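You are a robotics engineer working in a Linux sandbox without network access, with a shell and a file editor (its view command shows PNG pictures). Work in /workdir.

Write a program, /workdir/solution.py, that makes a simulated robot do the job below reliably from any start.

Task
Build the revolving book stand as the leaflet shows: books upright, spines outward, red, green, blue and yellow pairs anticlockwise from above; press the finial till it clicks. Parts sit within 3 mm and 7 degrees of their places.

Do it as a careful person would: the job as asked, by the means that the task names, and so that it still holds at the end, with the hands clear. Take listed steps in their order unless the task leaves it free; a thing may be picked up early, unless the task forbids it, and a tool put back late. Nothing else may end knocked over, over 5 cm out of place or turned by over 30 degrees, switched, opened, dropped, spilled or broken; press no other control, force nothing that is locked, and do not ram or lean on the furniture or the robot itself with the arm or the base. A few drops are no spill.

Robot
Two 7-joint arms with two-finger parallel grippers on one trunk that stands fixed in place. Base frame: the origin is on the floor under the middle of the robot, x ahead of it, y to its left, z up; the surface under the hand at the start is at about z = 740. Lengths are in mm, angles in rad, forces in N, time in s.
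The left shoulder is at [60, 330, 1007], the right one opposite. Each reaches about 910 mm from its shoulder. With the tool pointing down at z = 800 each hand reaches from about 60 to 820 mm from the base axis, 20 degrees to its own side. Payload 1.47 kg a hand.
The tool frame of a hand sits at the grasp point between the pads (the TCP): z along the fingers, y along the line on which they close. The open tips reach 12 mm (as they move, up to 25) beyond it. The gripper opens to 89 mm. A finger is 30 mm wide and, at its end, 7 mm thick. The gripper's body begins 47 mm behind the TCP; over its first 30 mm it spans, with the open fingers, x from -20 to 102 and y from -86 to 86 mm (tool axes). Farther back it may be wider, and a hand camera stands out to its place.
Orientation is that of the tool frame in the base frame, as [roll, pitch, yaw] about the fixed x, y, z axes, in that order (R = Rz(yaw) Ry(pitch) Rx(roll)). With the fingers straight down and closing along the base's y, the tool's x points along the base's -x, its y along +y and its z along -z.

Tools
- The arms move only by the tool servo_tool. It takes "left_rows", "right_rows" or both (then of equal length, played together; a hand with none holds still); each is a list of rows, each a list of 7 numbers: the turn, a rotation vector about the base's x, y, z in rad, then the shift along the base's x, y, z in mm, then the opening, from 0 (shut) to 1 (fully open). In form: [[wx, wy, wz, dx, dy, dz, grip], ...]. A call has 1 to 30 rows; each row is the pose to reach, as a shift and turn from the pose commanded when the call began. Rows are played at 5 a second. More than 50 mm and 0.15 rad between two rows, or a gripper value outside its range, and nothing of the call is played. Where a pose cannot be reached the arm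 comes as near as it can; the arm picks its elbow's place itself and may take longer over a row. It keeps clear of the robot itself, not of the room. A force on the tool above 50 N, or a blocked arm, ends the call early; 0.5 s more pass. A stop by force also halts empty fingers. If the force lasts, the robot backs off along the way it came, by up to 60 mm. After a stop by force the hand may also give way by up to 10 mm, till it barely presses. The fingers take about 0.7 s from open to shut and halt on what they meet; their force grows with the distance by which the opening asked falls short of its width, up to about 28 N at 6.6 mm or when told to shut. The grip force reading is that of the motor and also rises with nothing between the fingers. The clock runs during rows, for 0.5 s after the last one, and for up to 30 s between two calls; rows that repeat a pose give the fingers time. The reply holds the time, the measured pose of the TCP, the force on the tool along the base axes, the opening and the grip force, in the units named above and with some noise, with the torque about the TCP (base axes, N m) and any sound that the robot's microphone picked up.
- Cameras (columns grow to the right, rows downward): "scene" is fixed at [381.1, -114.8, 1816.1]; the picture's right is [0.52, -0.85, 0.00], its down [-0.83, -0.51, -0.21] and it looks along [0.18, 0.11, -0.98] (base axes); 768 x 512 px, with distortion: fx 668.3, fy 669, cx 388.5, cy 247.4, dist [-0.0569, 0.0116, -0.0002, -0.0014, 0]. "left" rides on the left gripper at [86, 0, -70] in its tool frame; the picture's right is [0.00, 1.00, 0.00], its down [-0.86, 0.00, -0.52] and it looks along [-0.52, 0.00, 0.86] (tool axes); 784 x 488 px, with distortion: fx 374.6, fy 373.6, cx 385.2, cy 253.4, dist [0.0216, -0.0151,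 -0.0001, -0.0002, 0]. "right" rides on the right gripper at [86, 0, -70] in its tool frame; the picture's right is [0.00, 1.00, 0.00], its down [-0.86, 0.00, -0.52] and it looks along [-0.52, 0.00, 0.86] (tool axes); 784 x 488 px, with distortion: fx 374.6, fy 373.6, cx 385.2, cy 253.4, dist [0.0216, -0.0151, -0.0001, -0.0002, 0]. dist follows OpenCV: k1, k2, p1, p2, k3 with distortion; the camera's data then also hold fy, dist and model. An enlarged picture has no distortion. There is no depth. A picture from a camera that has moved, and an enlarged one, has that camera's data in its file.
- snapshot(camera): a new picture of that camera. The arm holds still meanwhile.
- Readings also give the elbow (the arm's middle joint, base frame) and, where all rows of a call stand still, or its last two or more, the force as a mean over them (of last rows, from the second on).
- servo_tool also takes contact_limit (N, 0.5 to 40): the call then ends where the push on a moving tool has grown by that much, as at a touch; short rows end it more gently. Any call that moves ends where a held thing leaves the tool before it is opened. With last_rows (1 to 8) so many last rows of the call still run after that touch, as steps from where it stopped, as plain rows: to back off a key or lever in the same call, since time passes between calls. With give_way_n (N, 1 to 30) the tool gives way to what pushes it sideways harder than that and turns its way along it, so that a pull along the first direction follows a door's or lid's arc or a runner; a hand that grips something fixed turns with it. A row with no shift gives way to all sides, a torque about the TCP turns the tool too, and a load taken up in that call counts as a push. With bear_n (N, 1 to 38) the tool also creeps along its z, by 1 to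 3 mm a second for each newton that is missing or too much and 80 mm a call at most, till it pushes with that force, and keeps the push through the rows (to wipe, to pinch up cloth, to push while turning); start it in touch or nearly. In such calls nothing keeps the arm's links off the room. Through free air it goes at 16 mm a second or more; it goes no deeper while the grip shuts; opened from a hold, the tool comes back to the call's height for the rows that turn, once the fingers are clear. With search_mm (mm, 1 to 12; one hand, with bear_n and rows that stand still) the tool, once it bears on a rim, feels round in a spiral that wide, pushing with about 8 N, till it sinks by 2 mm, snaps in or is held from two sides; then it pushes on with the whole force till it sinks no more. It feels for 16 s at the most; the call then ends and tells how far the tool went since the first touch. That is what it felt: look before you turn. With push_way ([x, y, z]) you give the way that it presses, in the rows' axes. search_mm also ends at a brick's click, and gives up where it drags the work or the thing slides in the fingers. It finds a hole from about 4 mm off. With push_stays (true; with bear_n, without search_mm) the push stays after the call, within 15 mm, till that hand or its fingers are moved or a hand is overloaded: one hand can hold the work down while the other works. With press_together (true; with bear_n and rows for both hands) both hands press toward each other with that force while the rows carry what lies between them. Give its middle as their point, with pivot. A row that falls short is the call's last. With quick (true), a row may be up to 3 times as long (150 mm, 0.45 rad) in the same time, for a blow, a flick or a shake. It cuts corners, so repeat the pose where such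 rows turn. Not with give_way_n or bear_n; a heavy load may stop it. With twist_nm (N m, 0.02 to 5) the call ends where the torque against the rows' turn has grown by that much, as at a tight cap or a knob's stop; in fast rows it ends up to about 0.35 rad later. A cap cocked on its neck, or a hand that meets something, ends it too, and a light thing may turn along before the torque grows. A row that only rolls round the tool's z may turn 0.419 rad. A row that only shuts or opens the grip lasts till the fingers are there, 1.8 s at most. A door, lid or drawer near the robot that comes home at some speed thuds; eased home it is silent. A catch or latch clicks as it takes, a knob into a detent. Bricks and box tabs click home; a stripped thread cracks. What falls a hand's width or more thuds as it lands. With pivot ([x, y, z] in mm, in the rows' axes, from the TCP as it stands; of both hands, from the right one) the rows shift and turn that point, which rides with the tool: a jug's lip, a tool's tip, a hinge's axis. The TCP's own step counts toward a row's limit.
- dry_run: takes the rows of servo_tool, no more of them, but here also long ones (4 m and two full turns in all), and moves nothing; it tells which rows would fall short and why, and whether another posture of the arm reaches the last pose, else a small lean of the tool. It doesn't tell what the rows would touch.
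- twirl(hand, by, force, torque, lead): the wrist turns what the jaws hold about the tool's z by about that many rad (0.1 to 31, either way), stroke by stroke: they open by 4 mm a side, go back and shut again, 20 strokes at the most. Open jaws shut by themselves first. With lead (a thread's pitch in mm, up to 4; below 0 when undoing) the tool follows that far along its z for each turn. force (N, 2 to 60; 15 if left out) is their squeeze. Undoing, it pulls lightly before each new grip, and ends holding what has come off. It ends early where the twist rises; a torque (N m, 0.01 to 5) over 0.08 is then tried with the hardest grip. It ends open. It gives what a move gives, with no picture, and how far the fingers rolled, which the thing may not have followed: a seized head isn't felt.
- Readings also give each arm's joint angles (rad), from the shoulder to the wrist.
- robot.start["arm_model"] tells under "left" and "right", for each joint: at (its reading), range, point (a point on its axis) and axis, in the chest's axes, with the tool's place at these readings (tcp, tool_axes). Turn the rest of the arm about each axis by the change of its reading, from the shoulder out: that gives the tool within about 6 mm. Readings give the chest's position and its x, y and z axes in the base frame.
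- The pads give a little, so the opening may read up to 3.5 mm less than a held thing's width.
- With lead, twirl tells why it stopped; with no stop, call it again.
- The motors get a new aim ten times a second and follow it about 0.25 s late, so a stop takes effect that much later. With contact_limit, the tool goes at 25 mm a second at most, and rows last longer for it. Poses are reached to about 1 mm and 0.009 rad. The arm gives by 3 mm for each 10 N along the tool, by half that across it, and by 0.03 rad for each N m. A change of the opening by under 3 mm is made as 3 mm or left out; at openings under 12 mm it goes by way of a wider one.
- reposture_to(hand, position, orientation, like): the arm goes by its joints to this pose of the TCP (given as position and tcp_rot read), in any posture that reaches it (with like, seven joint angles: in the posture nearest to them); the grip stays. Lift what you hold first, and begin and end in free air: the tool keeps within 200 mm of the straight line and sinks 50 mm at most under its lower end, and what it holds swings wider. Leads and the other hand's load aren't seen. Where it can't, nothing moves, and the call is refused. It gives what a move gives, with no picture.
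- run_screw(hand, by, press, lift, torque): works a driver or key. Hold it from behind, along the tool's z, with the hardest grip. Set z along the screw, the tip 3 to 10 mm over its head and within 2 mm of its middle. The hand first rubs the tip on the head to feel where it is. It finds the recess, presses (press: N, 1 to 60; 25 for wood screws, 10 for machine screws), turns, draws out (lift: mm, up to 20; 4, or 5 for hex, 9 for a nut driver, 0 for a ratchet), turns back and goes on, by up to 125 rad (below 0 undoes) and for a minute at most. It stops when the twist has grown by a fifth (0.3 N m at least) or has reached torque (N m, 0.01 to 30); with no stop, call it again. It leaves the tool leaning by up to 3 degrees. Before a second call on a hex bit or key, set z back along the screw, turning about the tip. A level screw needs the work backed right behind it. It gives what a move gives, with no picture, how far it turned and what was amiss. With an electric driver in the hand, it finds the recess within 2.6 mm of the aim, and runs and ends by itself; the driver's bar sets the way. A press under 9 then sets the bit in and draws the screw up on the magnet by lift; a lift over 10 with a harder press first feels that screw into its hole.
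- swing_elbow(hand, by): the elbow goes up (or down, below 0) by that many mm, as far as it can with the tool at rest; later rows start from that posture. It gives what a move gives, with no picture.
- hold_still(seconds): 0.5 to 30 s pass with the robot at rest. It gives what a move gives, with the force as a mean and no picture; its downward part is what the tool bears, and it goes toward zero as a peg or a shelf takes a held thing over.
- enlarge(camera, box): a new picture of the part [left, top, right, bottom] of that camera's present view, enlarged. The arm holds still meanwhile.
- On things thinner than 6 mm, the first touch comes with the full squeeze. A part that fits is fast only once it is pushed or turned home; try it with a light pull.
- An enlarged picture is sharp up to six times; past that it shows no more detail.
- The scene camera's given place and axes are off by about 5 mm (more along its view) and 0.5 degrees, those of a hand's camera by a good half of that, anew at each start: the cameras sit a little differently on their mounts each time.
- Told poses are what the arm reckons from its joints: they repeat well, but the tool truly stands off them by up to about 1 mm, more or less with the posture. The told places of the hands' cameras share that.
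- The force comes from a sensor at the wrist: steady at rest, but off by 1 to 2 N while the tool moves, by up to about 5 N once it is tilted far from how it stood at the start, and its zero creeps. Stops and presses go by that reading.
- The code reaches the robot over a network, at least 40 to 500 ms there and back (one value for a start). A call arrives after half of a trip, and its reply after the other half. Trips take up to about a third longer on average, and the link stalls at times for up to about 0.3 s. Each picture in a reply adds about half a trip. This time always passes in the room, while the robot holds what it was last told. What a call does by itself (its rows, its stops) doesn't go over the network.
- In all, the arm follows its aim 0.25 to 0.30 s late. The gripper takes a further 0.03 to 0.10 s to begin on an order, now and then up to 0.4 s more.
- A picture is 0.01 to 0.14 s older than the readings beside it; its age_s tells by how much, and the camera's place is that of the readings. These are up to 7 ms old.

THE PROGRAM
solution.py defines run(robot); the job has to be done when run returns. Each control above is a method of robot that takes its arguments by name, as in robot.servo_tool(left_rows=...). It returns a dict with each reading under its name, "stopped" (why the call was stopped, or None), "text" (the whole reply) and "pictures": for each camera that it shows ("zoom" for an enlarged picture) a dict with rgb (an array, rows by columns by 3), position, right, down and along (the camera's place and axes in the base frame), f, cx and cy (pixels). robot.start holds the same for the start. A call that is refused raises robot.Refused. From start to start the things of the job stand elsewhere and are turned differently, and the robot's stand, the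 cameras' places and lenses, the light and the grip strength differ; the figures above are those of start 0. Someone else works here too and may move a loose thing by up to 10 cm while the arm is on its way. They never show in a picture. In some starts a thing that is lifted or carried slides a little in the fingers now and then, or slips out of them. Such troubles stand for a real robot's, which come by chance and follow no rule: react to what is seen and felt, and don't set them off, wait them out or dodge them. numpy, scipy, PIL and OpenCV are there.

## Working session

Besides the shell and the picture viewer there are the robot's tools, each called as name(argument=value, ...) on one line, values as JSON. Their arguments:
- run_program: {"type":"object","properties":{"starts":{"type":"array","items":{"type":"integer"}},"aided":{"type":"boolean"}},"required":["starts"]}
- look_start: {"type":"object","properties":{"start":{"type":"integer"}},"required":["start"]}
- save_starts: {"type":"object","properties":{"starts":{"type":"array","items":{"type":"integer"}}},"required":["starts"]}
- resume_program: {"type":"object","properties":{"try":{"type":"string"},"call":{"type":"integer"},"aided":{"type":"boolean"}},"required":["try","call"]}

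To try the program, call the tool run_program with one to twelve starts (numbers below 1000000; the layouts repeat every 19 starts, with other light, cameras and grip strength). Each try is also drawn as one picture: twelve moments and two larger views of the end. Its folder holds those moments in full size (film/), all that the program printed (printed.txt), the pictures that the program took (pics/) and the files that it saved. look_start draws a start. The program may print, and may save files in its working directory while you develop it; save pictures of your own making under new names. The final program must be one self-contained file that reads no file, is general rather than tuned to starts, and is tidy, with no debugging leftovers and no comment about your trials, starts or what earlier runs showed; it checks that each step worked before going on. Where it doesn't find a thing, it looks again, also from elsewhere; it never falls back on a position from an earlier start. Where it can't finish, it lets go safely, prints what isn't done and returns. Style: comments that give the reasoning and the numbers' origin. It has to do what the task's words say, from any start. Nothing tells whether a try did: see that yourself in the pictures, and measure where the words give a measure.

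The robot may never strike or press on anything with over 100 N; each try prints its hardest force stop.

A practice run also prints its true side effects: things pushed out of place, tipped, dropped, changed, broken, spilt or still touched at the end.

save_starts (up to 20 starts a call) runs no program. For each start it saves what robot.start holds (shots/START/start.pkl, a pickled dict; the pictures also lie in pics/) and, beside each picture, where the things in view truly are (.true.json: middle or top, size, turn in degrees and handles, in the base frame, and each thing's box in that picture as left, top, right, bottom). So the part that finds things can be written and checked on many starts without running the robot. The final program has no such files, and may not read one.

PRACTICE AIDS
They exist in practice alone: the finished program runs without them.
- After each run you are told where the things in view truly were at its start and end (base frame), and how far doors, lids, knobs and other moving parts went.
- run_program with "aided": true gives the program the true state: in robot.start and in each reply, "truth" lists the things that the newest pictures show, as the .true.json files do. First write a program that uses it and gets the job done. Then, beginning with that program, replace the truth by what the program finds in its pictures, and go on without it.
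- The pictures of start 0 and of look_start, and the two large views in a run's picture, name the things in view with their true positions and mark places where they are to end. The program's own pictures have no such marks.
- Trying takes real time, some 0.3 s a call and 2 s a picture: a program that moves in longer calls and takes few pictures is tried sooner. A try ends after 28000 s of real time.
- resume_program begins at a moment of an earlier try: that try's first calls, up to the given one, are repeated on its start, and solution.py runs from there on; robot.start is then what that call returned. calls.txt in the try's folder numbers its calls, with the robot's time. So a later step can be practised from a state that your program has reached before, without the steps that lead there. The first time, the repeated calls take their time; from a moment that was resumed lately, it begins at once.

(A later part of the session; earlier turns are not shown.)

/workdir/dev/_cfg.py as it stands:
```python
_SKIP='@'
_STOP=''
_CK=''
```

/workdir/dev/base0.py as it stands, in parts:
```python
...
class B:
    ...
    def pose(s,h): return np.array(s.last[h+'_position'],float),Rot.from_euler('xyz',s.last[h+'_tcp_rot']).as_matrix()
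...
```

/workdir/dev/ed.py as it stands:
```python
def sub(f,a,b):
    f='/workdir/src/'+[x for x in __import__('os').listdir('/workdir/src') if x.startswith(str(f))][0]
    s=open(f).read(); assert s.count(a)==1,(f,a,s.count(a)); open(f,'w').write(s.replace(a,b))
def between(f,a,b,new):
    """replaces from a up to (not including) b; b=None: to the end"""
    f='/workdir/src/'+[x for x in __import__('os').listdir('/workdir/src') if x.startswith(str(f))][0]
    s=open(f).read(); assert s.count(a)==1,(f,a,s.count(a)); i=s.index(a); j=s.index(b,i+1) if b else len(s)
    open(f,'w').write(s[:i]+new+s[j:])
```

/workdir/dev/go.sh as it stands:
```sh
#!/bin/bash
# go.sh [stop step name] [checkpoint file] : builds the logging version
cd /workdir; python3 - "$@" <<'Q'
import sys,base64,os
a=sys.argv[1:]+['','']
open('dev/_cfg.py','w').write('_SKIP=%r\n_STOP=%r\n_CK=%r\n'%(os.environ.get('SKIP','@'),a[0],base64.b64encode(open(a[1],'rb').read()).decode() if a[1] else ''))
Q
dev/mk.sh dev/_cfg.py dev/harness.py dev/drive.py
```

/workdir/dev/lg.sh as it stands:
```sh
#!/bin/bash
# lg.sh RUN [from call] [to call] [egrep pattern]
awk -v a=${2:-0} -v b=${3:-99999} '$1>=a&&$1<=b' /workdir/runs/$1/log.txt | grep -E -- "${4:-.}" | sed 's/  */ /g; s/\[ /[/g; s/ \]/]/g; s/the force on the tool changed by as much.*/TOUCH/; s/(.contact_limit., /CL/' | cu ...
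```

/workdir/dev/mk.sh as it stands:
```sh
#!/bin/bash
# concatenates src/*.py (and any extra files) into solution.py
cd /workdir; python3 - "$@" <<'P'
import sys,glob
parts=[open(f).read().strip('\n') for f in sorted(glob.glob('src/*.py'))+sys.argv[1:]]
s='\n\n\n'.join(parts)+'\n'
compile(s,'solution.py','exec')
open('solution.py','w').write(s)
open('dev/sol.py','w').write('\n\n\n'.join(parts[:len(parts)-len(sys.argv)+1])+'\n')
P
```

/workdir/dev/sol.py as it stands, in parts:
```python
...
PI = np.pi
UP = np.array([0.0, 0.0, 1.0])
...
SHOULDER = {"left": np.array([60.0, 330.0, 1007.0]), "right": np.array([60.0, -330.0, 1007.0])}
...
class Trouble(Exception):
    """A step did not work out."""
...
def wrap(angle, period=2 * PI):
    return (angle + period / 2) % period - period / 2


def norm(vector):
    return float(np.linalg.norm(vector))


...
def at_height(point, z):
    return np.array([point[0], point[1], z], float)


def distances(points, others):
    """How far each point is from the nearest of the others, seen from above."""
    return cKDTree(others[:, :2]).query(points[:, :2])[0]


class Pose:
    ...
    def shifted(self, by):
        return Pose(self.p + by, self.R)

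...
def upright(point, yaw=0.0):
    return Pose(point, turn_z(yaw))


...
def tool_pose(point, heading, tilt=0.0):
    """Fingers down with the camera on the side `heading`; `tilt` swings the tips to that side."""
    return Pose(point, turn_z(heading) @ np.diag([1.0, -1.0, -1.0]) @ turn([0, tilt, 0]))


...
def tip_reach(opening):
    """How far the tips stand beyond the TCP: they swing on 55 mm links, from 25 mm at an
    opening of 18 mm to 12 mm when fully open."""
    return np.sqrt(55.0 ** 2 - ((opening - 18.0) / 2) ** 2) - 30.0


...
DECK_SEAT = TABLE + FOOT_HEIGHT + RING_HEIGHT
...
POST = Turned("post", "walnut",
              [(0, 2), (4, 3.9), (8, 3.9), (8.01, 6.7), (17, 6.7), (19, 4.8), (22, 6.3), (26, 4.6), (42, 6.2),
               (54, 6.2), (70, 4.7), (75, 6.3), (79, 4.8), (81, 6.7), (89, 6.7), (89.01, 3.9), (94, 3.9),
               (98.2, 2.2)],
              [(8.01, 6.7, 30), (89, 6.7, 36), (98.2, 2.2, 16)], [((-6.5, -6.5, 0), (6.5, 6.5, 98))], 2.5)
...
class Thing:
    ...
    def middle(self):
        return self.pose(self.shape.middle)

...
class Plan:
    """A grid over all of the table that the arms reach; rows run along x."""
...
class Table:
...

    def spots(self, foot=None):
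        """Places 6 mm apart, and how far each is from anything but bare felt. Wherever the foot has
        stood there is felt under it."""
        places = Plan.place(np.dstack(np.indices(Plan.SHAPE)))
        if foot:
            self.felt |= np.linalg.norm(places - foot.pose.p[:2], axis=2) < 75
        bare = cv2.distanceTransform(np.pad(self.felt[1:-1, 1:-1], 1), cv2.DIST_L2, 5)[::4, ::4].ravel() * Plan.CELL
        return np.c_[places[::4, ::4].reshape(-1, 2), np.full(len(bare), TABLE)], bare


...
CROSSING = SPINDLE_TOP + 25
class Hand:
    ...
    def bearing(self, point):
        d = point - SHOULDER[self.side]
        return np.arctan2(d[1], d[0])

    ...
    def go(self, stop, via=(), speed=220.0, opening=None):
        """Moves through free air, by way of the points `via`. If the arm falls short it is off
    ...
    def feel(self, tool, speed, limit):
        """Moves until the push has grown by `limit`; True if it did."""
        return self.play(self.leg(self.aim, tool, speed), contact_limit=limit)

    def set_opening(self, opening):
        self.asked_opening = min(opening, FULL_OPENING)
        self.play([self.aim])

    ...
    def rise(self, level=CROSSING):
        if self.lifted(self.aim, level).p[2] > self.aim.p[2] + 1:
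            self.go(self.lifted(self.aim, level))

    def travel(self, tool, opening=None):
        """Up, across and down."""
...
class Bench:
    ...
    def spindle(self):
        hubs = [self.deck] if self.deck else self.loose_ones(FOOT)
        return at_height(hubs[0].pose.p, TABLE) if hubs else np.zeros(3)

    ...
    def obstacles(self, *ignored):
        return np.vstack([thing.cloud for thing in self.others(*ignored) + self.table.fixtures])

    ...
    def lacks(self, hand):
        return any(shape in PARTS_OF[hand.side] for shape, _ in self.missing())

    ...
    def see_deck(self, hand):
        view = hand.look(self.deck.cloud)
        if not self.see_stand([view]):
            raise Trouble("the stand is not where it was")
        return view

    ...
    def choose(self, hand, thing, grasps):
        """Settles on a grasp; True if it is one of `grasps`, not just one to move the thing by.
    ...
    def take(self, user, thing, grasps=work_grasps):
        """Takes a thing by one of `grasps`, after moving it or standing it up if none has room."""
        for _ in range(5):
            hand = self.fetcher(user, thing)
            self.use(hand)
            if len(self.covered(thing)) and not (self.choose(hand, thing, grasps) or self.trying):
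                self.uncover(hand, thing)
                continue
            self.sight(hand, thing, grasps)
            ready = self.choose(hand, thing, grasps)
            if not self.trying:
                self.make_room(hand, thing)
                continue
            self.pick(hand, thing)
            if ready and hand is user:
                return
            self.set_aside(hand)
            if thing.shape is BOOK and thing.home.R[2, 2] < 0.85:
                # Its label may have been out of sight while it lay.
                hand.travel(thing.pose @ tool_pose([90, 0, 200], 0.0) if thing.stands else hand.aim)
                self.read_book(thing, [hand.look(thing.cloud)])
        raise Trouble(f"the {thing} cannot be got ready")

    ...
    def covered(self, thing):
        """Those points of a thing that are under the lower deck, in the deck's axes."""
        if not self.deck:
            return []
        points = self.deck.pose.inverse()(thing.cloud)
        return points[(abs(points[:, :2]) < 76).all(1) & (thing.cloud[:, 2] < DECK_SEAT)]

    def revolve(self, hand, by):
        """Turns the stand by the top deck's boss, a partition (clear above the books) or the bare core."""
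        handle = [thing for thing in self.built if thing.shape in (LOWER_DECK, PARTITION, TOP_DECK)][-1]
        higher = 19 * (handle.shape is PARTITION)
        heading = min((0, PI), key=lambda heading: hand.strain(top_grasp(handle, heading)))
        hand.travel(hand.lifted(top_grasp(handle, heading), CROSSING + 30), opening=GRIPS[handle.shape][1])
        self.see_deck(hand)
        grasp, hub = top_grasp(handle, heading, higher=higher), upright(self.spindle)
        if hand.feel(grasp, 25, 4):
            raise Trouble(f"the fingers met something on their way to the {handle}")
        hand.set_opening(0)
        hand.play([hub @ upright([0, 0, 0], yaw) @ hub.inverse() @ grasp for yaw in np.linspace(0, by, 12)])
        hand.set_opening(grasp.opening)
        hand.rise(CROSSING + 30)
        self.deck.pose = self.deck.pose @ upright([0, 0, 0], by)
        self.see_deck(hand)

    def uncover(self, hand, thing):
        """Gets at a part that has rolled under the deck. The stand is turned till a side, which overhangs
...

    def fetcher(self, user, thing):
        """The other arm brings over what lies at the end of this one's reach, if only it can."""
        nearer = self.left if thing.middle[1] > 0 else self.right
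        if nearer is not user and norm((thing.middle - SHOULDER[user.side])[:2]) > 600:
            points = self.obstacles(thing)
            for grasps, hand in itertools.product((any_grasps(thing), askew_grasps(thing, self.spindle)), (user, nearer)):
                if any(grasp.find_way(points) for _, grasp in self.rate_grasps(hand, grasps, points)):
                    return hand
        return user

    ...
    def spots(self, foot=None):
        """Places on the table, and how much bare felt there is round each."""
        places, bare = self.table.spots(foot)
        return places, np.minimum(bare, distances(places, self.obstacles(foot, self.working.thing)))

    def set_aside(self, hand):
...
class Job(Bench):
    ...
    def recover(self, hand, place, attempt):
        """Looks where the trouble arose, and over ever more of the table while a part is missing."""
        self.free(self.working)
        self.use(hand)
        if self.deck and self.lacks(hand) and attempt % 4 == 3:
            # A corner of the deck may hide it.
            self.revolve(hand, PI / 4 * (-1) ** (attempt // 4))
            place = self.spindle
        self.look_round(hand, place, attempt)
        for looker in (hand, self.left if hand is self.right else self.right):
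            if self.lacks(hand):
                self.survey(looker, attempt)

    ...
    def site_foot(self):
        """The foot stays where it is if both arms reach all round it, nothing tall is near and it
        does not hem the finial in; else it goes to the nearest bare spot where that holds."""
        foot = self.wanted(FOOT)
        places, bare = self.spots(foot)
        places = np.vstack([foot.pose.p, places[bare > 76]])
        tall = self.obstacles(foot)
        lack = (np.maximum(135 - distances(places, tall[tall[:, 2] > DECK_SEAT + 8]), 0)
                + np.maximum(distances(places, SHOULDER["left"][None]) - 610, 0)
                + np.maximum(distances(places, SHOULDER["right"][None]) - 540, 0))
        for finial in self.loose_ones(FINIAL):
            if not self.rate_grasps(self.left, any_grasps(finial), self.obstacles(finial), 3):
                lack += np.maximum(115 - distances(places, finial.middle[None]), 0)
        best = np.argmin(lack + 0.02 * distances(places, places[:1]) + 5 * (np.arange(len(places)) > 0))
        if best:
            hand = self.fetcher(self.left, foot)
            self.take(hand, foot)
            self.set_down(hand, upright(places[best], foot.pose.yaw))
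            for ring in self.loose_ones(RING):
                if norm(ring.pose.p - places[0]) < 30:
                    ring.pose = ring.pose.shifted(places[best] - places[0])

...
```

```bash
cd /workdir && W=190 dev/lg.sh 050_start163 592 1000 'PICK|SEE_LOAD|LOWER|STEP|PRINT|RESTOCK|DRY' | head -50
```

```text
592 0 STEP post 4
592 0 PRINT post 4, attempt 1: no post is in sight
601 922 RESTOCK missing [] 3 post [373. -40. 747.] 36 up [-1. 0. 0.01]; blue book [555. -238. 749.] 178; blue book [463. -412. 748.] -178; yellow book [556. -354. 748.] 179; yellow book [463
602 922 DRY 6 [-0.3 -0.3 -1.5 87.5 169.4 -189.8 1.] every row is in reach
603 922 DRY 6 [-0.3 -0.3 -1.5 87.5 169.4 -189.8 1.] every row is in reach
604 922 DRY 6 [-0.3 -0.3 -1.5 87.5 169.4 -189.8 1.] every row is in reach
605 922 DRY 6 [-0.3 -0.3 -1.5 87.5 169.4 -189.8 1.] every row is in reach
608 958 DRY 3 [-0.4 -0. 0. 44.9 8. -175.6 0.4] every row is in reach
609 958 DRY 3 [-0.4 -0. 0. 44.9 8. -175.6 0.4] every row is in reach
613 963 DRY 3 [-0.4 0. 0. 0.2 7.6 -109.2 0.4] every row is in reach
614 963 DRY 3 [-0.4 0. 0. 0.2 7.6 -109.2 0.4] every row is in reach
614 963 PICK post [372.54 -39.42 746.7] yaw 35.80 lean [54.2 35.8] up [-1. -0. 0.] bottom 740.00 grasp [438.24 32.67 770.02] yaw -90.00 lean [-0. -22.92] w 13.00 room 11.47 cost 19.04 set -0
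621 981 PRINT post 4, attempt 2: the fingers missed the post
630 996 RESTOCK missing [] 3 post [359. -19. 747.] 34 up [-1. 0. -0.01]; blue book [555. -238. 749.] 178; blue book [463. -412. 748.] -178; yellow book [556. -354. 748.] 179; yellow book [46
631 996 DRY 6 [-0.6 -0.9 1. -114.2 -6.7 -193.5 1.] every row is in reach
632 996 DRY 6 [-0.6 -0.9 1. -114.2 -6.7 -193.5 1.] every row is in reach
633 996 DRY 6 [-0.6 -0.9 1. -114.2 -6.7 -193.5 1.] every row is in reach
634 996 DRY 6 [-0.6 -0.9 1. -114.2 -6.7 -193.5 1.] every row is in reach
637 1020 DRY 5 [0. -1. 0. -16.7 44.8 -179.4 0.4] every row is in reach
638 1020 DRY 5 [0. -1. 0. -16.7 44.8 -179.4 0.4] every row is in reach
642 1025 DRY 5 [0. -1. -0. -17.8 0.1 -77.2 0.4] every row is in reach
643 1025 DRY 5 [0. -1. -0. -17.8 0.1 -77.2 0.4] every row is in reach
643 1025 PICK post [359.25 -19.2 746.7] yaw 34.40 lean [55.6 34.4] up [-1. -0. -0.] bottom 740.00 grasp [342.64 -9.6 766.62] yaw -180.00 lean [60.16 0.] w 13.00 room 13.95 cost 14.70 set 1.0
651 1044 PRINT post 4, attempt 3: the fingers missed the post
668 1081 RESTOCK missing [] 3 post [369. -24. 748.] 30 up [-1. -0. -0.01]; blue book [555. -238. 749.] 178; blue book [463. -412. 748.] -178; yellow book [556. -354. 748.] 179; yellow book [
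669 1081 DRY 4 [0.1 -0.4 -0.4 54.7 7.7 -189.7 1.] every row is in reach
670 1081 DRY 4 [0.1 -0.4 -0.4 54.7 7.7 -189.7 1.] every row is in reach
671 1081 DRY 4 [0.1 -0.4 -0.4 54.7 7.7 -189.7 1.] every row is in reach
672 1081 DRY 4 [0.1 -0.4 -0.4 54.7 7.7 -189.7 1.] every row is in reach
676 1105 DRY 3 [0. -0.4 0. -8.4 44.8 -174.6 0.3] every row is in reach
677 1105 DRY 3 [0. -0.4 0. -8.4 44.8 -174.6 0.3] every row is in reach
682 1110 DRY 3 [0. -0.4 0. -6.8 0.3 -135.9 0.3] every row is in reach
683 1110 DRY 3 [0. -0.4 0. -6.8 0.3 -135.9 0.3] every row is in reach
683 1110 PICK post [369.74 -24.03 746.7] yaw 29.45 lean [60.55 29.45] up [-1. 0. -0.] bottom 740.00 grasp [359.83 -15.67 770.02] yaw -0.00 lean [22.92 -0.] w 13.00 room 6.87 cost 17.14 set -
691 1128 PRINT post 4, attempt 4: the fingers missed the post
701 1142 RESTOCK missing [] 3 post [371. -17. 748.] 14 up [-1. 0. -0.01]; blue book [555. -238. 749.] 178; blue book [463. -412. 748.] -178; yellow book [556. -354. 748.] 179; yellow book [4
702 1142 DRY 10 [-0. 0.6 2.9 83.1 83.2 -189.8 1.] every row is in reach
703 1142 DRY 10 [-0. 0.6 2.9 83.1 83.2 -189.8 1.] every row is in reach
704 1142 DRY 10 [-0. 0.6 2.9 83.1 83.2 -189.8 1.] every row is in reach
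705 1142 DRY 10 [-0. 0.6 2.9 83.1 83.2 -189.8 1.] every row is in reach
709 1163 DRY 3 [-0.4 0. -0. 45.5 7.6 -176.5 0.4] every row is in reach
710 1163 DRY 3 [-0.4 0. -0. 45.5 7.6 -176.5 0.4] every row is in reach
714 1168 DRY 3 [-0.4 0. -0. -0. 7.9 -128.9 0.4] every row is in reach
715 1168 DRY 3 [-0.4 0. -0. -0. 7.9 -128.9 0.4] every row is in reach
715 1168 PICK post [370.94 -15.94 746.7] yaw 13.63 lean [76.37 13.63] up [-1. -0. -0.] bottom 740.00 grasp [449.66 27.86 770.02] yaw -90.00 lean [-0. -22.92] w 13.00 room 7.38 cost 18.15 set
722 1185 PRINT post 4, attempt 5: the fingers missed the post
732 1201 RESTOCK missing [] 3 post [368. -14. 747.] 12 up [-1. 0. -0.01]; blue book [555. -238. 749.] 178; blue book [463. -412. 748.] -178; yellow book [556. -354. 748.] 179; yellow book [4
733 1201 DRY 6 [-0.9 -0.7 0.7 -101.3 16.4 -193.8 1.] every row is in reach
734 1201 DRY 6 [-0.9 -0.7 0.7 -101.3 16.4 -193.8 1.] every row is in reach
735 1201 DRY 6 [-0.9 -0.7 0.7 -101.3 16.4 -193.8 1.] every row is in reach
```

```bash
cd /workdir && W=260 dev/lg.sh 050_start163 722 1010 'PICK|SEE_LOAD|LOWER|STEP|PRINT|RESTOCK|stopped|heard' | sed 's/; blue book.*//' | head -70
```

```text
722 1185 PRINT post 4, attempt 5: the fingers missed the post
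732 1201 RESTOCK missing [] 3 post [368. -14. 747.] 12 up [-1. 0. -0.01]
748 1216 PICK post [367.95 -13.74 746.7] yaw 12.08 lean [77.92 12.08] up [-1. 0. -0.] bottom 740.00 grasp [358.04 5.14 766.62] yaw 150.00 lean [48.7 -25.7] w 13.00 room 4.09 cost 15.35 set 1.05
756 1236 PRINT post 4, attempt 6: the fingers missed the post
766 1251 RESTOCK missing [] 3 post [557. -124. 744.] -156 up [-1. -0. 0.02]; post [296. -94. 747.] 60 up [-1. -0. -0.01]; post [371. -12. 747.] 11 up [-1. 0. -0.]
780 1291 PICK post [371.16 -12.16 746.7] yaw 10.50 lean [79.5 10.5] up [-1. 0. -0.] bottom 740.00 grasp [381.01 -2.19 770.02] yaw -45.00 lean [15.98 -15.98] w 13.00 room 3.88 cost 13.52 set -0.40
788 1309 PRINT post 4, attempt 7: the fingers missed the post
798 1324 RESTOCK missing [] 3 post [396. -2. 745.] -3 up [-1. 0. 0.09]; post [528. -152. 778.] 147 up [-0.75 0. 0.66]; post [557. -124. 744.] -156 up [-1. -0. 0.02]; post [296. -94. 746.] 60 up [-1. 0. -0.]
809 1362 PICK post [295.95 -94.03 746.7] yaw 59.74 lean [30.26 59.74] up [-1. -0. 0.] bottom 740.00 grasp [317.12 -57.75 769.86] yaw -120.26 lean [20.09 36.07] w 13.40 room 15.00 cost 8.98 set -0.82
826 1390 SEE_LOAD post n 13 moved [0.05 -0.37 -0.03] [-0. -0.01 0.11]
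829 1392 SEE_LOAD post n 13 moved [-0.01 0.11 -0.03] [-0.04 -0. 0.02]
834 1398 . r ser 6 [0. 0. -7.7] CL4) -> [524.7, -1.1, 826.9] F [0.3, 1.2, 1.9] o 12.90 j357 [-0.38 -0.45 -0.92] {'stopped': "stopped in row 6 (right hand): TOUCH
834 1398 LOWER post None [532.59 -22.88 771.98] 772.45
839 1402 STEP red book 1
847 1413 PRINT red book 1, attempt 1: the post is not where it was seen
859 1430 RESTOCK missing [] 3 post [485. -173. 747.] 170 up [-1. -0. 0.]; post [618. -122. 747.] 96 up [-1. 0. -0.]; post [396. -2. 745.] -3 up [-1. 0. 0.09]
865 1464 PRINT red book 1, attempt 2: the post is not where it was seen
873 1477 RESTOCK missing [] 3 post [386. -4. 749.] -2 up [-1. -0. -0.08]; post [485. -173. 747.] 170 up [-1. -0. 0.]; post [618. -122. 747.] 96 up [-1. 0. -0.]
884 1513 PICK post [617.88 -122.16 746.7] yaw 95.64 lean [-5.64 84.36] up [-1. -0. -0.] bottom 740.00 grasp [613.03 -73.07 770.19] yaw 95.64 lean [-2.45 25.65] w 13.40 room 9.29 cost 8.22 set 1.12
902 1541 SEE_LOAD post n 32 moved [0.05 0.02 -0.01] [0.01 -0.03 0.03]
905 1543 SEE_LOAD post n 32 moved [0.01 -0.04 -0.] [0.02 0.01 0.02]
909 1549 . r ser 6 [0. 0. -7.7] CL4) -> [381.3, -26.5, 819.3] F [0.6, 0.9, 0.7] o 13.30 j357 [0.35 -2.4 2.88] {'stopped': "stopped in row 6 (right hand): TOUCH
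909 1549 LOWER post None [403.21 -17.97 771.42] 772.86
914 1553 PRINT red book 1, attempt 3: the post does not sit in its place
929 1588 RESTOCK missing [('post', None)] 3 post [485. -173. 747.] 170 up [-1. -0. 0.]; post [403. -19. 773.] -159
941 1620 RESTOCK missing [] 3 post [485. -1. 742.] -176 up [-0.99 0. 0.13]; post [486. -173. 747.] 170 up [-1. -0. 0.]; post [404. -18. 772.] -159
953 1656 PRINT red book 1, attempt 4: the post cannot be got out from under the deck
969 1680 RESTOCK missing [('post', None)] 3 post [485. -173. 747.] 170 up [-1. -0. -0.01]
982 1707 RESTOCK missing [('post', None)] 3 post [486. -173. 746.] 169 up [-1. 0. -0.01]
999 1743 RESTOCK missing [('post', None)] 3 post [486. -173. 746.] 169 up [-1. 0. -0.01]
1001 1763 PRINT red book 1, attempt 5: the post cannot be got out from under the deck
1010 1780 RESTOCK missing [] 3 post [378. -4. 747.] -1 up [-1. -0. 0.03]; post [485. -173. 747.] 170 up [-1. 0. -0.01]
1010 1780 PRINT red book 1, attempt 6: the post cannot be got out from under the deck
```

```bash
cd /workdir && for r in "615 621" "644 651" "684 691" "716 722"; do W=150 dev/lg.sh 050_start163 $r ' \. ' | tail -4; echo; done
```

```text
618 976 . r ser 12 [-0.1 0. -59.5] CL5) -> [438.4, 32.2, 790.8] F [-0.5, 0.6, 0.8] o 38.60 j357 [-0.01 -0.27 -0.55] 
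619 978 . r ser 5 [0. 0. -21.3] CL5) -> [438.2, 32.3, 770.2] F [-0.3, 0.8, 0.7] o 38.60 j357 [-0.01 -0.28 -0.54] 
620 979 . r ser 1 [0. 0. 0.] -> [438.2, 32.3, 770.3] F [-0.3, 0.8, 1.1] o 0.00 j357 [-0.01 -0.28 -0.54] 
621 981 . r ser 1 [0. 0. 0.] -> [438.2, 32.7, 770.0] F [-0.5, 0.8, 0.8] o 38.60 j357 [-0.01 -0.28 -0.54] 

648 1040 . r ser 12 [0. 0.1 -59.2] CL5) -> [342.5, -9.7, 788.8] F [0.0, 1.4, 0.6] o 31.20 j357 [0.25 -1.74 2.77] 
649 1042 . r ser 5 [0. -0. -22.] CL5) -> [343.5, -10.1, 766.4] F [0.0, 1.2, 0.3] o 31.20 j357 [0.2 -1.77 2.83] 
650 1043 . r ser 1 [0. 0. 0.] -> [342.2, -9.2, 766.4] F [-0.3, 1.1, 0.3] o 0.00 j357 [0.21 -1.77 2.83] 
651 1044 . r ser 1 [0. 0. 0.] -> [342.2, -9.2, 766.4] F [-0.3, 1.0, 0.3] o 32.00 j357 [0.21 -1.77 2.83] 

688 1124 . r ser 12 [-0. 0. -59.2] CL5) -> [360.0, -16.2, 791.7] F [-0.2, 1.0, 0.8] o 29.60 j357 [-0.45 -0.86 -1.48] 
689 1126 . r ser 5 [-0. 0. -22.] CL5) -> [359.5, -15.5, 770.1] F [0.1, 0.9, 0.4] o 29.60 j357 [-0.46 -0.93 -1.4] 
690 1127 . r ser 1 [0. 0. 0.] -> [359.7, -15.0, 770.9] F [0.0, 1.3, 2.8] o 0.00 j357 [-0.46 -0.93 -1.4] 
691 1128 . r ser 1 [0. 0. 0.] -> [359.8, -15.9, 769.9] F [0.2, 0.8, 0.4] o 28.90 j357 [-0.46 -0.91 -1.42] 

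719 1181 . r ser 12 [0. 0. -59.3] CL5) -> [449.6, 27.5, 791.0] F [-0.1, 0.5, 0.8] o 34.30 j357 [-0.27 -0.11 -0.68] 
720 1182 . r ser 5 [0. 0. -21.7] CL5) -> [449.5, 27.8, 769.7] F [0.0, 0.7, 1.2] o 34.30 j357 [-0.26 -0.11 -0.68] 
721 1184 . r ser 1 [0. 0. 0.] -> [449.4, 27.8, 769.7] F [-0.2, 0.8, 1.5] o 0.00 j357 [-0.26 -0.11 -0.68] 
722 1185 . r ser 1 [0. 0. 0.] -> [449.4, 27.7, 769.6] F [-0.2, 0.7, 1.1] o 33.90 j357 [-0.26 -0.11 -0.68] 
```

```bash
cd /workdir && W=170 dev/lg.sh 050_start163 748 800 ' \. |lower deck' | head -70; ls runs/050_start163/film
```

```text
749 1220 . r ser 2 [0. 0. 37.2] -> [371.8, -11.2, 946.0] F [-0.1, 0.6, 0.6] o 22.20 j357 [-0.6 -0.04 0.83] 
750 1222 . r ser 10 [-14. 16.3 0.4] -> [357.8, 5.8, 946.5] F [0.2, 1.3, 0.9] o 34.30 j357 [-0.26 -1. 2.32] 
751 1223 . r swi 1 [0 0 0] -> [357.9, 5.6, 946.4] F [0.2, 1.4, 0.8] o 34.30 j357 [-0.26 -1. 2.32] 
752 1228 . r ser 20 [0. -0. -98.7] CL5) -> [358.3, 5.3, 848.1] F [0.1, 1.7, 0.6] o 34.30 j357 [-0.29 -1.02 2.5] 
753 1231 . r ser 12 [0. -0.1 -59.2] CL5) -> [358.2, 4.6, 788.4] F [0.3, 1.4, 0.7] o 34.30 j357 [-0.28 -1.04 2.6] 
754 1233 . r ser 5 [0. 0. -21.9] CL5) -> [357.6, 5.4, 766.8] F [0.5, 1.4, 0.6] o 34.30 j357 [-0.27 -1.04 2.63] 
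755 1234 . r ser 1 [0. 0. 0.] -> [354.9, 8.4, 767.0] F [-3.9, 5.0, 0.6] o 0.00 j357 [-0.27 -1.04 2.63] 
756 1236 . r ser 1 [0. 0. 0.] -> [355.4, 8.9, 767.8] F [1.0, 2.5, 3.1] o 34.70 j357 [-0.27 -1.04 2.63] 
757 1237 . r ser 6 [0. 0. 179.8] -> [357.5, 5.3, 946.3] F [0.4, 1.5, 0.4] o 34.70 j357 [-0.26 -1. 2.32] 
758 1238 . r swi 1 [0 0 0] -> [357.7, 5.3, 946.0] F [0.4, 1.5, 0.4] o 34.70 j357 [-0.26 -1. 2.32] 
759 1241 . r ser 10 [18.7 -30.1 13.6] -> [377.2, -25.0, 960.4] F [-0.4, 0.6, 0.6] o 88.90 j357 [-0.47 -0.05 1.82] 
761 1244 . r ser 12 [13.4 53.7 -0.1] -> [390.2, 28.5, 959.5] F [-0.3, 0.7, 0.6] o 88.90 j357 [-0.41 0.03 0.28] 
763 1247 . r ser 12 [-53.5 15.5 0.1] -> [336.9, 44.5, 960.2] F [-0.1, 0.7, 0.2] o 88.90 j357 [-0.27 -0. -1.12] 
765 1251 . r ser 12 [-17.3 -52.6 -0.] -> [319.6, -8.5, 959.9] F [-0.4, 0.8, 0.5] o 88.90 j357 [-0.39 -0.09 -2.63] 
766 1251 fit#262 lower deck [31, 32, 33, 34] s=0.78 [459.41 -75.32 766.23] yaw 3.70 lean [-0.13 0.21] step [0.4 -0.8 0.45] [-0.07 -0.06 5.85]
771 1286 . r ser 10 [34.8 -31.2 -14.] -> [354.2, -39.5, 945.6] F [-0.1, 0.8, 0.8] o 63.60 j357 [-0.32 -0.06 -1.53] 
775 1289 . r ser 3 [31.4 32.1 0.] -> [385.5, -7.4, 946.1] F [-0.2, 0.7, 0.4] o 63.60 j357 [-0.33 -0.01 -1.57] 
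776 1291 . r ser 4 [0. 0. -125.2] -> [386.3, -7.6, 821.1] F [-0.2, 0.7, 0.6] o 63.60 j357 [-0.37 0.12 -1.66] 
781 1295 . r ser 4 [0. 0. 125.2] -> [385.7, -7.9, 945.6] F [-0.1, 0.8, 0.2] o 63.60 j357 [-0.35 -0.01 -1.57] 
782 1296 . r ser 4 [-4.7 5.4 3.9] -> [380.6, -1.7, 950.1] F [0.1, 1.2, 0.5] o 63.60 j357 [-0.25 -0.42 -1.19] 
783 1297 . r swi 1 [0 0 0] -> [380.7, -1.9, 950.0] F [0.1, 1.1, 0.6] o 63.60 j357 [-0.25 -0.42 -1.19] 
784 1302 . r ser 20 [0. -0.1 -98.3] CL5) -> [380.8, -2.1, 851.4] F [0.1, 0.9, 0.6] o 63.60 j357 [-0.24 -0.46 -1.09] 
785 1305 . r ser 13 [0.1 -0. -63.9] CL5) -> [380.9, -2.1, 787.9] F [-0.2, 1.0, 0.6] o 63.60 j357 [-0.3 -0.46 -1.05] 
786 1306 . r ser 4 [-0. -0. -17.7] CL5) -> [381.1, -2.1, 769.9] F [0.0, 1.0, 0.6] o 63.60 j357 [-0.29 -0.47 -1.03] 
787 1308 . r ser 1 [0. 0. 0.] -> [378.1, 4.3, 773.9] F [-5.4, 5.8, 7.3] o 0.00 j357 [-0.29 -0.47 -1.03] 
788 1309 . r ser 1 [0. 0. 0.] -> [378.0, 4.4, 774.2] F [-0.1, 1.1, 0.5] o 63.20 j357 [-0.29 -0.47 -1.03] 
789 1311 . r ser 6 [0. 0. 179.9] -> [380.7, -2.8, 950.1] F [-0.1, 0.8, 0.6] o 63.20 j357 [-0.24 -0.43 -1.18] 
790 1312 . r swi 1 [0 0 0] -> [380.7, -2.7, 949.7] F [-0.1, 0.9, 0.5] o 63.20 j357 [-0.24 -0.43 -1.18] 
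791 1315 . r ser 10 [-40.3 -7.7 10.1] -> [340.4, -9.8, 960.0] F [0.1, 0.7, 0.4] o 88.90 j357 [-0.37 -0.06 -2.61] 
793 1318 . r ser 12 [21.4 51. -0.] -> [361.9, 40.7, 959.9] F [-0.1, 0.7, 0.5] o 88.90 j357 [-0.28 0.01 -1.1] 
795 1321 . r ser 12 [52.2 -19.6 -0.] -> [414.6, 21.9, 959.8] F [-0.2, 0.5, 0.4] o 88.90 j357 [-0.32 0.04 0.32] 
797 1324 . r ser 12 [-17.8 -52.5 0.] -> [396.0, -31.3, 959.6] F [0.0, 0.5, 0.3] o 88.90 j357 [-0.31 -0.02 1.83] 
798 1324 fit#476 lower deck [38, 39, 40, 41] s=0.20 [458.73 -77.41 766.73] yaw 4.98 lean [0.04 0.36] step [-0.66 -1.93 0.49] [-0.14 0.19 1.27]
798 1324 fit#477 lower deck [38, 39, 40, 41] s=0.07 [456.81 -73.58 766.34] yaw -30.40 lean [-0.08 0.2] step [-3.09 -0.13 0.13] [-0.01 0.05 6.]
798 1324 fit#478 lower deck [38, 39, 40, 41] s=0.08 [458.07 -78.43 766.54] yaw -27.03 lean [-0.12 0.33] step [0.25 -3.28 0.3] [-0.11 -0.05 1.36]
798 1324 fit#479 lower deck [38, 39, 40, 41] s=0.83 [465.87 -85.84 765.95] yaw -1.32 lean [-0.18 0.21] step [9.67 -7.63 -0.33] [0.01 -0.05 19.04]
798 1324 fit#480 lower deck [38, 39, 40, 41] s=0.83 [465.87 -85.83 765.95] yaw -1.32 lean [-0.18 0.22] step [8.52 -8.89 -0.34] [-0. -0.05 11.02]
798 1324 fit#481 lower deck [38, 39, 40, 41] s=0.83 [465.87 -85.83 765.94] yaw -1.32 lean [-0.17 0.22] step [7.2 -9.99 -0.34] [-0. -0.04 3.]
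798 1324 fit#482 lower deck [38, 39, 40, 41] s=0.83 [465.87 -85.83 765.95] yaw -1.32 lean [-0.17 0.21] step [5.73 -10.9 -0.34] [-0. -0.04 -5.02]
798 1324 fit#483 lower deck [38, 39, 40, 41] s=0.83 [465.88 -85.82 765.95] yaw -1.32 lean [-0.17 0.22] step [4.16 -11.59 -0.34] [-0.01 -0.04 -13.04]
798 1324 fit#484 lower deck [38, 39, 40, 41] s=0.83 [465.88 -85.82 765.95] yaw -1.32 lean [-0.17 0.22] step [2.5 -12.05 -0.34] [-0.01 -0.04 -21.06]
798 1324 fit#485 lower deck [38, 39, 40, 41] s=0.05 [462.43 -76.67 766.47] yaw 29.81 lean [-0.04 0.26] step [2.13 -2.6 0.22] [0. 0.11 2.04]
798 1324 fit#486 lower deck [38, 39, 40, 41] s=0.06 [461.27 -74.07 766.4] yaw 38.21 lean [0.03 0.24] step [2.36 -0.13 0.17] [0.07 0.15 2.42]
798 1324 fit#487 lower deck [38, 39, 40, 41] s=0.05 [461.3 -74.11 766.25] yaw 43.32 lean [-0.14 0.3] step [2.24 -0.37 0.02] [-0.08 0.06 -0.49]
00_0s.png
01_55s.png
02_106s.png
03_177s.png
04_285s.png
05_439s.png
06_606s.png
07_846s.png
08_1070s.png
09_1318s.png
10_1539s.png
11_1906s.png
```

```bash
cd /workdir/dev && python3 - <<'E'
from ed import *
sub(40,'''        if self.deck and self.lacks(hand) and attempt % 4 == 3:
            # A corner of the deck may hide it.
            self.revolve(hand, PI / 4 * (-1) ** (attempt // 4))
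            place = self.spindle
''','')
between(30,'    def revolve(self, hand, by):','    def fetcher(','''    def slide_stand(self, hand, thing):
        """Slides the stand away from a part that has fallen too close to it; False if there is no better site.
        The stand is above the payload, so the hand takes only half its weight, by rising 2.5 mm against
        the arm's give. It moves along the closing line, so that the pads keep the spindle upright."""
        foot = self.built[0]
        places, bare = self.spots(foot)
        moves, now = distances(places, self.spindle[None]), norm((thing.middle - self.spindle)[:2])
        gain = (np.minimum(distances(places, thing.middle[None]), 170) - now - 0.2 * moves
                - 2 * self.awkwardness(places, foot)) * (bare > 78) * (moves < 100)
        if gain.max() < 15:
            return False
        way = places[gain.argmax()] - self.spindle
        heading = hand.bearing(self.spindle) + wrap(np.arctan2(-way[0], way[1]) - hand.bearing(self.spindle), PI)
        hand.travel(tool_pose(at_height(self.spindle, 980), heading), opening=30)
        self.see_deck(hand)
        grasp = tool_pose(at_height(self.spindle, self.deck.top + 2 + tip_reach(8)), heading)
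        if hand.feel(grasp, 25, 4):
            raise Trouble("the fingers met something on their way to the spindle")
        hand.set_opening(0)
        hand.go(grasp.shifted(UP * 2.5), speed=5)
        hand.feel(hand.aim.shifted(way), 15, 16)
        hand.go(hand.aim.shifted(-UP * 2.5), speed=5)
        for part in self.built:
            part.pose = part.pose.shifted(at_height(hand.pose.p - grasp.p, 0))
        hand.set_opening(30)
        hand.rise(CROSSING + 30)
        self.see_deck(hand)
        return True

''')
sub(30,'''            if len(self.covered(thing)) and not (self.choose(hand, thing, grasps) or self.trying):
                self.uncover(hand, thing)
                continue
''','''            if self.hemmed_in(hand, thing, grasps) and self.slide_stand(hand, thing):
                continue
''')
sub(30,'''    def slide_stand(self''','''    def hemmed_in(self, hand, thing, grasps):
        """Whether a thing lies so close by the stand that there is no safe grasp. A post that is pinched
        askew swings round, and would lever at the foot."""
        if not self.deck or thing.bottom > DECK_SEAT or distances(self.spindle[None], thing.cloud)[0] > 115:
            return False
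        self.choose(hand, thing, grasps)
        grasp, self.trying = self.trying, None
        return not grasp or (grasp.askew and thing.shape is POST)

    def slide_stand(self''')
sub(30,'''        places, bare = self.table.spots(foot)
        return places, np.minimum(bare, distances(places, self.obstacles(foot, self.working.thing)))
''','''        places, bare = self.table.spots(self.spindle, 0 if not foot else 110 if self.deck else 75)
        stand = [foot, *self.built] if foot else []
        return places, np.minimum(bare, distances(places, self.obstacles(self.working.thing, *stand)))

    def awkwardness(self, places, foot):
        """By how many mm sites for the stand are too near to something tall, or too far for the arms to
        reach all round it."""
        points = self.obstacles(foot, *self.built)
        return (np.maximum(135 - distances(places, points[points[:, 2] > DECK_SEAT + 8]), 0)
                + np.maximum(distances(places, SHOULDER["left"][None]) - 610, 0)
                + np.maximum(distances(places, SHOULDER["right"][None]) - 540, 0))
''')
sub(30,'''        """Places on the table, and how much bare felt there is round each."""''','''        """Places on the table, and how much bare felt there is round each, or would be without the foot."""''')
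sub(40,'''        tall = self.obstacles(foot)
        lack = (np.maximum(135 - distances(places, tall[tall[:, 2] > DECK_SEAT + 8]), 0)
                + np.maximum(distances(places, SHOULDER["left"][None]) - 610, 0)
                + np.maximum(distances(places, SHOULDER["right"][None]) - 540, 0))
''','''        lack = self.awkwardness(places, foot)
''')
between(16,'    def spots(self, foot=None):','        bare = cv2.distanceTransform','''    def spots(self, spindle, hidden):
        """Places 6 mm apart, and how far each is from anything but bare felt. Round the spindle the
        stand hides felt, up to the radius `hidden`."""
        places = Plan.place(np.dstack(np.indices(Plan.SHAPE)))
        self.felt |= np.linalg.norm(places - spindle[:2], axis=2) < hidden
''')
E
cd /workdir; dev/go.sh "red book 2" runs/047_start163/ck_592.pkl
```

```text
(no output)
```

resume_program(try="047_start163", call=592)

```text
start 163: the program ran to its end; ended at 1071 s after 103 calls; force stops 0; side effects: none; picture: runs/051_start163/film.png
truly, at the start (base frame, mm): weighted foot middle [459.0, -75.0, 818.0], turned -171.0 degrees; bearing ring middle [595.0, 2.0, 744.0], turned 5.0 degrees; lower deck middle [565.0, 263.0, 795.0], turned -88.0 degrees; top deck middle [399.0, 257.0, 759.0], turned -88.0 degrees; partition middle [357.0, 107.0, 792.0], turned -88.0 degrees; turned post middle [380.0, -241.0, 799.0], turned -90.0 degrees; miniature book middle [555.0, -296.0, 783.0], turned -87.0 degrees; miniature book middle [463.0, -354.0, 783.0], turned -93.0 degrees; partition middle [399.0, 109.0, 792.0], turned -88.0 degrees; turned post middle [380.0, -297.0, 799.0], turned -90.0 degrees; miniature book middle [463.0, -238.0, 783.0],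 turned -94.0 degrees; miniature book middle [349.0, -480.0, 775.0], turned 75.0 degrees; partition middle [441.0, 111.0, 792.0], turned -88.0 degrees; turned post middle [380.0, -353.0, 799.0], turned -90.0 degrees; miniature book middle [463.0, -412.0, 783.0], turned -88.0 degrees; miniature book middle [555.0, -238.0, 783.0], turned -92.0 degrees
truly, at the end (base frame, mm): weighted foot middle [524.0, -64.0, 818.0], turned -171.0 degrees; lower deck middle [525.0, -64.0, 813.0], turned -92.0 degrees; top deck middle [399.0, 257.0, 759.0], turned -88.0 degrees; partition middle [482.0, -49.0, 815.0], turned -2.0 degrees; turned post middle [458.0, -127.0, 821.0], turned 66.0 degrees; miniature book middle [479.0, -70.0, 816.0], turned -92.0 degrees; miniature book middle [463.0, -354.0, 783.0], turned -93.0 degrees; partition middle [510.0, -107.0, 815.0], turned -92.0 degrees; turned post middle [462.0, 3.0, 821.0], turned 13.0 degrees; miniature book middle [463.0, -238.0, 783.0], turned -94.0 degrees; miniature book middle [349.0, -480.0, 775.0], turned 75.0 degrees; partition middle [568.0, -79.0, 816.0], turned -1.0 degrees; turned post middle [587.0, -131.0, 822.0], turned -82.0 degrees; miniature book middle [463.0, -412.0, 783.0], turned -88.0 degrees; miniature book middle [555.0, -238.0, 783.0], turned -92.0 degrees; partition middle [542.0, -21.0, 816.0], turned 88.0 degrees
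post 4, attempt 1: no post is in sight
```

```bash
cd /workdir && W=190 dev/lg.sh 051_start163 601 680 'PICK|SEE_LOAD|LOWER|STEP|PRINT|RESTOCK| \. |lower deck' | head -60
```

```text
601 922 fit#0 lower deck [0, 1, 2, 3] s=0.92 [458.91 -74.58 766.04] yaw -2.13 lean [-0.01 0.02] step [0.02 0.2 0.25] [-0.05 -0.04 0.31]
601 922 RESTOCK missing [] 3 post [373. -40. 747.] 36 up [-1. 0. 0.01]; blue book [555. -238. 749.] 178; blue book [463. -412. 748.] -178; yellow book [556. -354. 748.] 179; yellow book [463
604 956 . r ser 12 [108.2 62.3 20.] -> [459.4, -73.8, 979.7] F [-0.5, 0.5, 0.4] o 30.00 j357 [-0.11 0. -1.16] 
605 956 fit#88 lower deck [4] s=0.97 [458.75 -73.75 766.27] yaw -2.10 lean [-0.08 -0.03] step [-0.25 0.79 0.23] [0.05 -0.06 0.02]
606 961 . r ser 19 [-0.2 0.7 -91.9] CL4) -> [459.1, -73.9, 887.7] F [-0.4, 0.5, 0.4] o 30.00 j357 [-0.1 0.02 -1.17] 
607 962 . r ser 1 [0. 0. 0.] -> [458.3, -73.8, 887.8] F [-1.9, 0.0, 0.7] o 8.20 j357 [-0.1 0.02 -1.17] 
608 963 . r ser 4 [-0. 0. 2.5] -> [458.2, -73.8, 887.8] F [1.3, 1.9, -7.1] o 8.20 j357 [-0.1 0.02 -1.17] 
609 968 . r ser 20 [58.3 9.2 0.] CL16) -> [515.3, -64.4, 888.4] F [-5.1, 0.1, -3.3] o 8.20 j357 [-0.11 0.04 -1.23] 
610 969 . r ser 3 [8.8 1.4 0.] CL16) -> [523.9, -62.6, 888.5] F [-5.4, 0.4, -4.2] o 8.20 j357 [-0.11 0.04 -1.23] 
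611 971 . r ser 4 [0. 0. -2.5] -> [524.0, -62.7, 888.5] F [-7.3, -0.5, -1.1] o 8.20 j357 [-0.1 0.04 -1.23] 
612 972 . r ser 1 [0. 0. 0.] -> [524.0, -62.6, 888.6] F [-0.7, 0.5, 0.4] o 29.60 j357 [-0.1 0.04 -1.23] 
613 974 . r ser 4 [0. 0. 88.3] -> [525.8, -64.2, 976.3] F [-0.5, 0.5, 0.4] o 29.60 j357 [-0.1 0.02 -1.22] 
614 974 fit#89 lower deck [5] s=0.89 [524.17 -62.64 766.48] yaw -2.12 lean [-0.11 -0.09] step [0.14 0.01 0.21] [0.06 -0.03 -0.01]
619 978 . r ser 9 [-81.5 19.8 -30.1] -> [444.2, -43.6, 946.1] F [-0.6, 0.5, 0.2] o 22.60 j357 [-0.09 0. 0.01] 
623 980 . r ser 3 [-24.7 37.2 -0.] -> [419.6, -6.5, 946.5] F [-0.4, 0.6, 0.3] o 22.60 j357 [-0.04 0. 0.11] 
624 981 . r ser 4 [0. -0. -96.1] -> [419.5, -6.7, 850.4] F [-0.6, 0.6, 0.5] o 22.60 j357 [-0.03 0. 0.1] 
627 981 PICK post [372.44 -39.57 746.7] yaw 35.82 lean [54.18 35.82] up [-1. 0. 0.] bottom 740.00 grasp [406.5 -14.99 769.86] yaw -144.18 lean [33.55 23.51] w 13.40 room 12.36 cost 8.98 set 
628 983 . r ser 4 [0. 0. 96.] -> [420.1, -6.2, 946.9] F [-0.5, 0.5, 0.3] o 22.60 j357 [-0.02 -0. 0.11] 
629 985 . r ser 7 [-13. -8.6 3.3] -> [406.4, -15.4, 949.1] F [-0.2, 0.9, 0.0] o 22.60 j357 [0.25 -0.54 0.6] 
630 986 . r swi 1 [0 0 0] -> [406.7, -15.2, 949.6] F [-0.3, 0.9, 0.1] o 22.60 j357 [0.25 -0.54 0.6] 
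631 991 . r ser 20 [-0. 0. -98.5] CL5) -> [406.1, -14.9, 850.6] F [-0.3, 0.7, 0.2] o 22.60 j357 [1.91 -0.29 0.51] 
632 994 . r ser 12 [-0. 0. -59.] CL5) -> [406.8, -15.1, 792.2] F [-0.3, 1.0, 0.3] o 22.60 j357 [2.2 -0.35 0.69] 
633 996 . r ser 5 [-0. 0. -22.1] CL5) -> [406.6, -14.7, 769.9] F [-0.2, 1.0, 0.1] o 22.60 j357 [2.27 -0.32 0.73] 
634 997 . r ser 1 [0. 0. 0.] -> [406.6, -14.8, 769.7] F [-0.2, 0.9, 0.0] o 12.90 j357 [2.27 -0.32 0.73] 
636 998 . r ser 2 [0. 0. 4.] -> [406.3, -14.8, 774.1] F [-0.4, 1.1, -0.3] o 12.90 j357 [2.25 -0.33 0.72] 
637 999 . r ser 2 [0. 0. 8.] -> [406.6, -14.7, 781.2] F [-0.3, 0.9, -0.2] o 12.90 j357 [2.23 -0.34 0.71] 
638 1000 . r ser 3 [0. 0. 15.9] -> [406.3, -14.8, 797.5] F [-0.4, 1.0, -0.2] o 12.90 j357 [2.18 -0.35 0.68] 
640 1002 . r ser 5 [0. 0. 153.3] -> [406.6, -15.1, 950.7] F [-0.4, 1.0, -0.3] o 12.90 j357 [0.24 -0.53 0.58] 
641 1003 . r swi 1 [0 0 0] -> [406.5, -15.0, 951.0] F [-0.3, 1.1, -0.2] o 12.90 j357 [0.24 -0.53 0.59] 
642 1008 . r ser 19 [187.8 -137. 25.3] -> [595.3, -152.3, 976.9] F [-0.6, 0.5, -0.1] o 12.90 j357 [-0.02 0.77 1.04] 
643 1009 . r swi 1 [0 0 0] -> [595.1, -152.2, 977.1] F [-0.6, 0.5, -0.1] o 12.90 j357 [-0.02 0.77 1.04] 
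644 1010 . r ser 2 [-0.1 0.1 -38.1] -> [593.6, -151.5, 937.7] F [-0.4, 0.3, 0.2] o 12.90 j357 [-0.01 0.78 0.98] 
645 1010 SEE_LOAD post n 13 moved [-0.02 0.09 0.03] [-0.07 0. 0.07]
646 1010 fit#99 lower deck [10] s=0.91 [524.16 -63.32 765.74] yaw -2.04 lean [0.01 0.03] step [0.11 -0.57 -0.74] [-0.12 0.12 0.08]
647 1012 . r ser 5 [6.6 -7.3 -84.1] -> [600.7, -159.0, 854.2] F [-0.5, 0.1, 0.1] o 12.90 j357 [-0.01 0.8 0.87] 
648 1012 SEE_LOAD post n 13 moved [-0.05 0.36 0.02] [-0.11 0. 0.04]
649 1012 fit#106 lower deck [12] s=0.91 [523.93 -62.86 765.67] yaw -2.12 lean [0.1 -0.01] step [-0.18 0.42 -0.06] [0.03 0.09 -0.08]
650 1014 . r ser 2 [-6.3 7. -15.3] -> [594.1, -152.2, 838.6] F [-0.5, 0.1, 0.4] o 12.90 j357 [-0. 0.81 0.85] 
651 1015 . r ser 5 [0. 0. -6.8] CL4) -> [594.8, -152.4, 832.1] F [-0.5, 0.3, 0.3] o 12.90 j357 [0. 0.81 0.84] 
652 1017 . r ser 6 [0. 0. -8.3] CL4) -> [595.4, -152.0, 827.4] F [-0.5, 0.5, 1.0] o 12.90 j357 [0. 0.81 0.83] {'stopped': "stopped in row 6 (right hand): TOUCH
652 1017 LOWER post None [587.28 -130.18 772.19] 772.56
653 1018 . r ser 1 [0. 0. 0.] -> [595.3, -152.0, 827.3] F [-0.4, 0.1, 0.0] o 22.60 j357 [0. 0.81 0.83] 
654 1020 . r ser 5 [0. 0. 135.] -> [594.5, -152.1, 962.2] F [-0.6, 0.1, 0.0] o 22.60 j357 [-0. 0.77 1.02] 
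656 1021 . r ser 3 [-42.2 -15.7 -0.] -> [552.0, -167.8, 962.1] F [-0.6, 0.2, 0.0] o 22.60 j357 [-0.01 0.77 0.95] 
657 1021 STEP red book 1
658 1023 . r swi 1 [0 0 0] -> [552.1, -167.6, 962.0] F [-0.5, 0.2, -0.1] o 22.60 j357 [-0.01 0.77 0.95] 
659 1026 . r ser 12 [-13.6 -173.8 -16.3] -> [538.5, -341.6, 946.1] F [-0.4, 0.8, 0.7] o 32.80 j357 [-0.04 -0. -0.08] 
661 1027 . r ser 3 [-3.4 45.6 -0.] -> [535.2, -296.2, 946.0] F [-0.7, 0.3, 0.4] o 32.80 j357 [0.01 0. 0.02] 
662 1029 . r ser 3 [0. 0. -84.8] -> [535.4, -296.2, 861.3] F [-0.5, 0.6, 0.5] o 32.80 j357 [0.01 0. 0.02] 
663 1029 PICK red book [555.29 -295.17 748.] yaw -176.90 lean [-0. 0.] up [-0. 0. 1.] bottom 748.00 grasp [535.82 -296.22 824.92] yaw -176.90 lean [0. -0.] w 24.00 room 12.87 cost 0.00 set 0
664 1030 . r ser 2 [0.6 -0.2 -12.] -> [535.9, -296.2, 849.1] F [-0.4, 0.7, 0.8] o 32.80 j357 [0.01 0. 0.02] 
665 1032 . r ser 5 [-0. 0. -24.3] CL5) -> [535.8, -296.2, 825.3] F [-0.5, 0.6, 0.6] o 32.80 j357 [0.01 0. 0.02] 
666 1032 . r ser 1 [0. 0. 0.] -> [535.7, -296.1, 825.2] F [-0.8, 0.7, 0.5] o 24.20 j357 [0.01 0. 0.01] 
668 1034 . r ser 2 [-0. 0. 4.] -> [535.8, -296.2, 828.8] F [-0.3, 0.7, -0.1] o 24.20 j357 [0.01 0. 0.02] 
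669 1035 . r ser 2 [-0. 0. 8.] -> [535.6, -296.2, 837.3] F [-0.5, 0.7, -0.2] o 24.20 j357 [0.01 0. 0.02] 
670 1036 . r ser 3 [-0. 0. 16.] -> [536.1, -296.1, 853.2] F [-0.3, 0.9, -0.1] o 24.20 j357 [0.01 0. 0.02] 
671 1037 . r ser 3 [0. 0. 57.4] -> [535.9, -296.4, 910.7] F [-0.5, 0.6, -0.2] o 24.20 j357 [0.01 0. 0.01] 
672 1039 . r ser 6 [-104.7 103. 49.9] -> [430.5, -193.5, 960.8] F [-0.7, 0.6, -0.1] o 24.20 j357 [0.15 0.04 0.36] 
673 1041 . r ser 4 [3.5 125.8 -0.1] -> [434.9, -67.1, 959.9] F [-0.3, 0.7, -0.3] o 24.20 j357 [0.32 0.01 0.64] 
674 1041 SEE_LOAD red book n 32 moved [-0.03 0.06 -0.02] [-0.05 0.01 -0.05]
```

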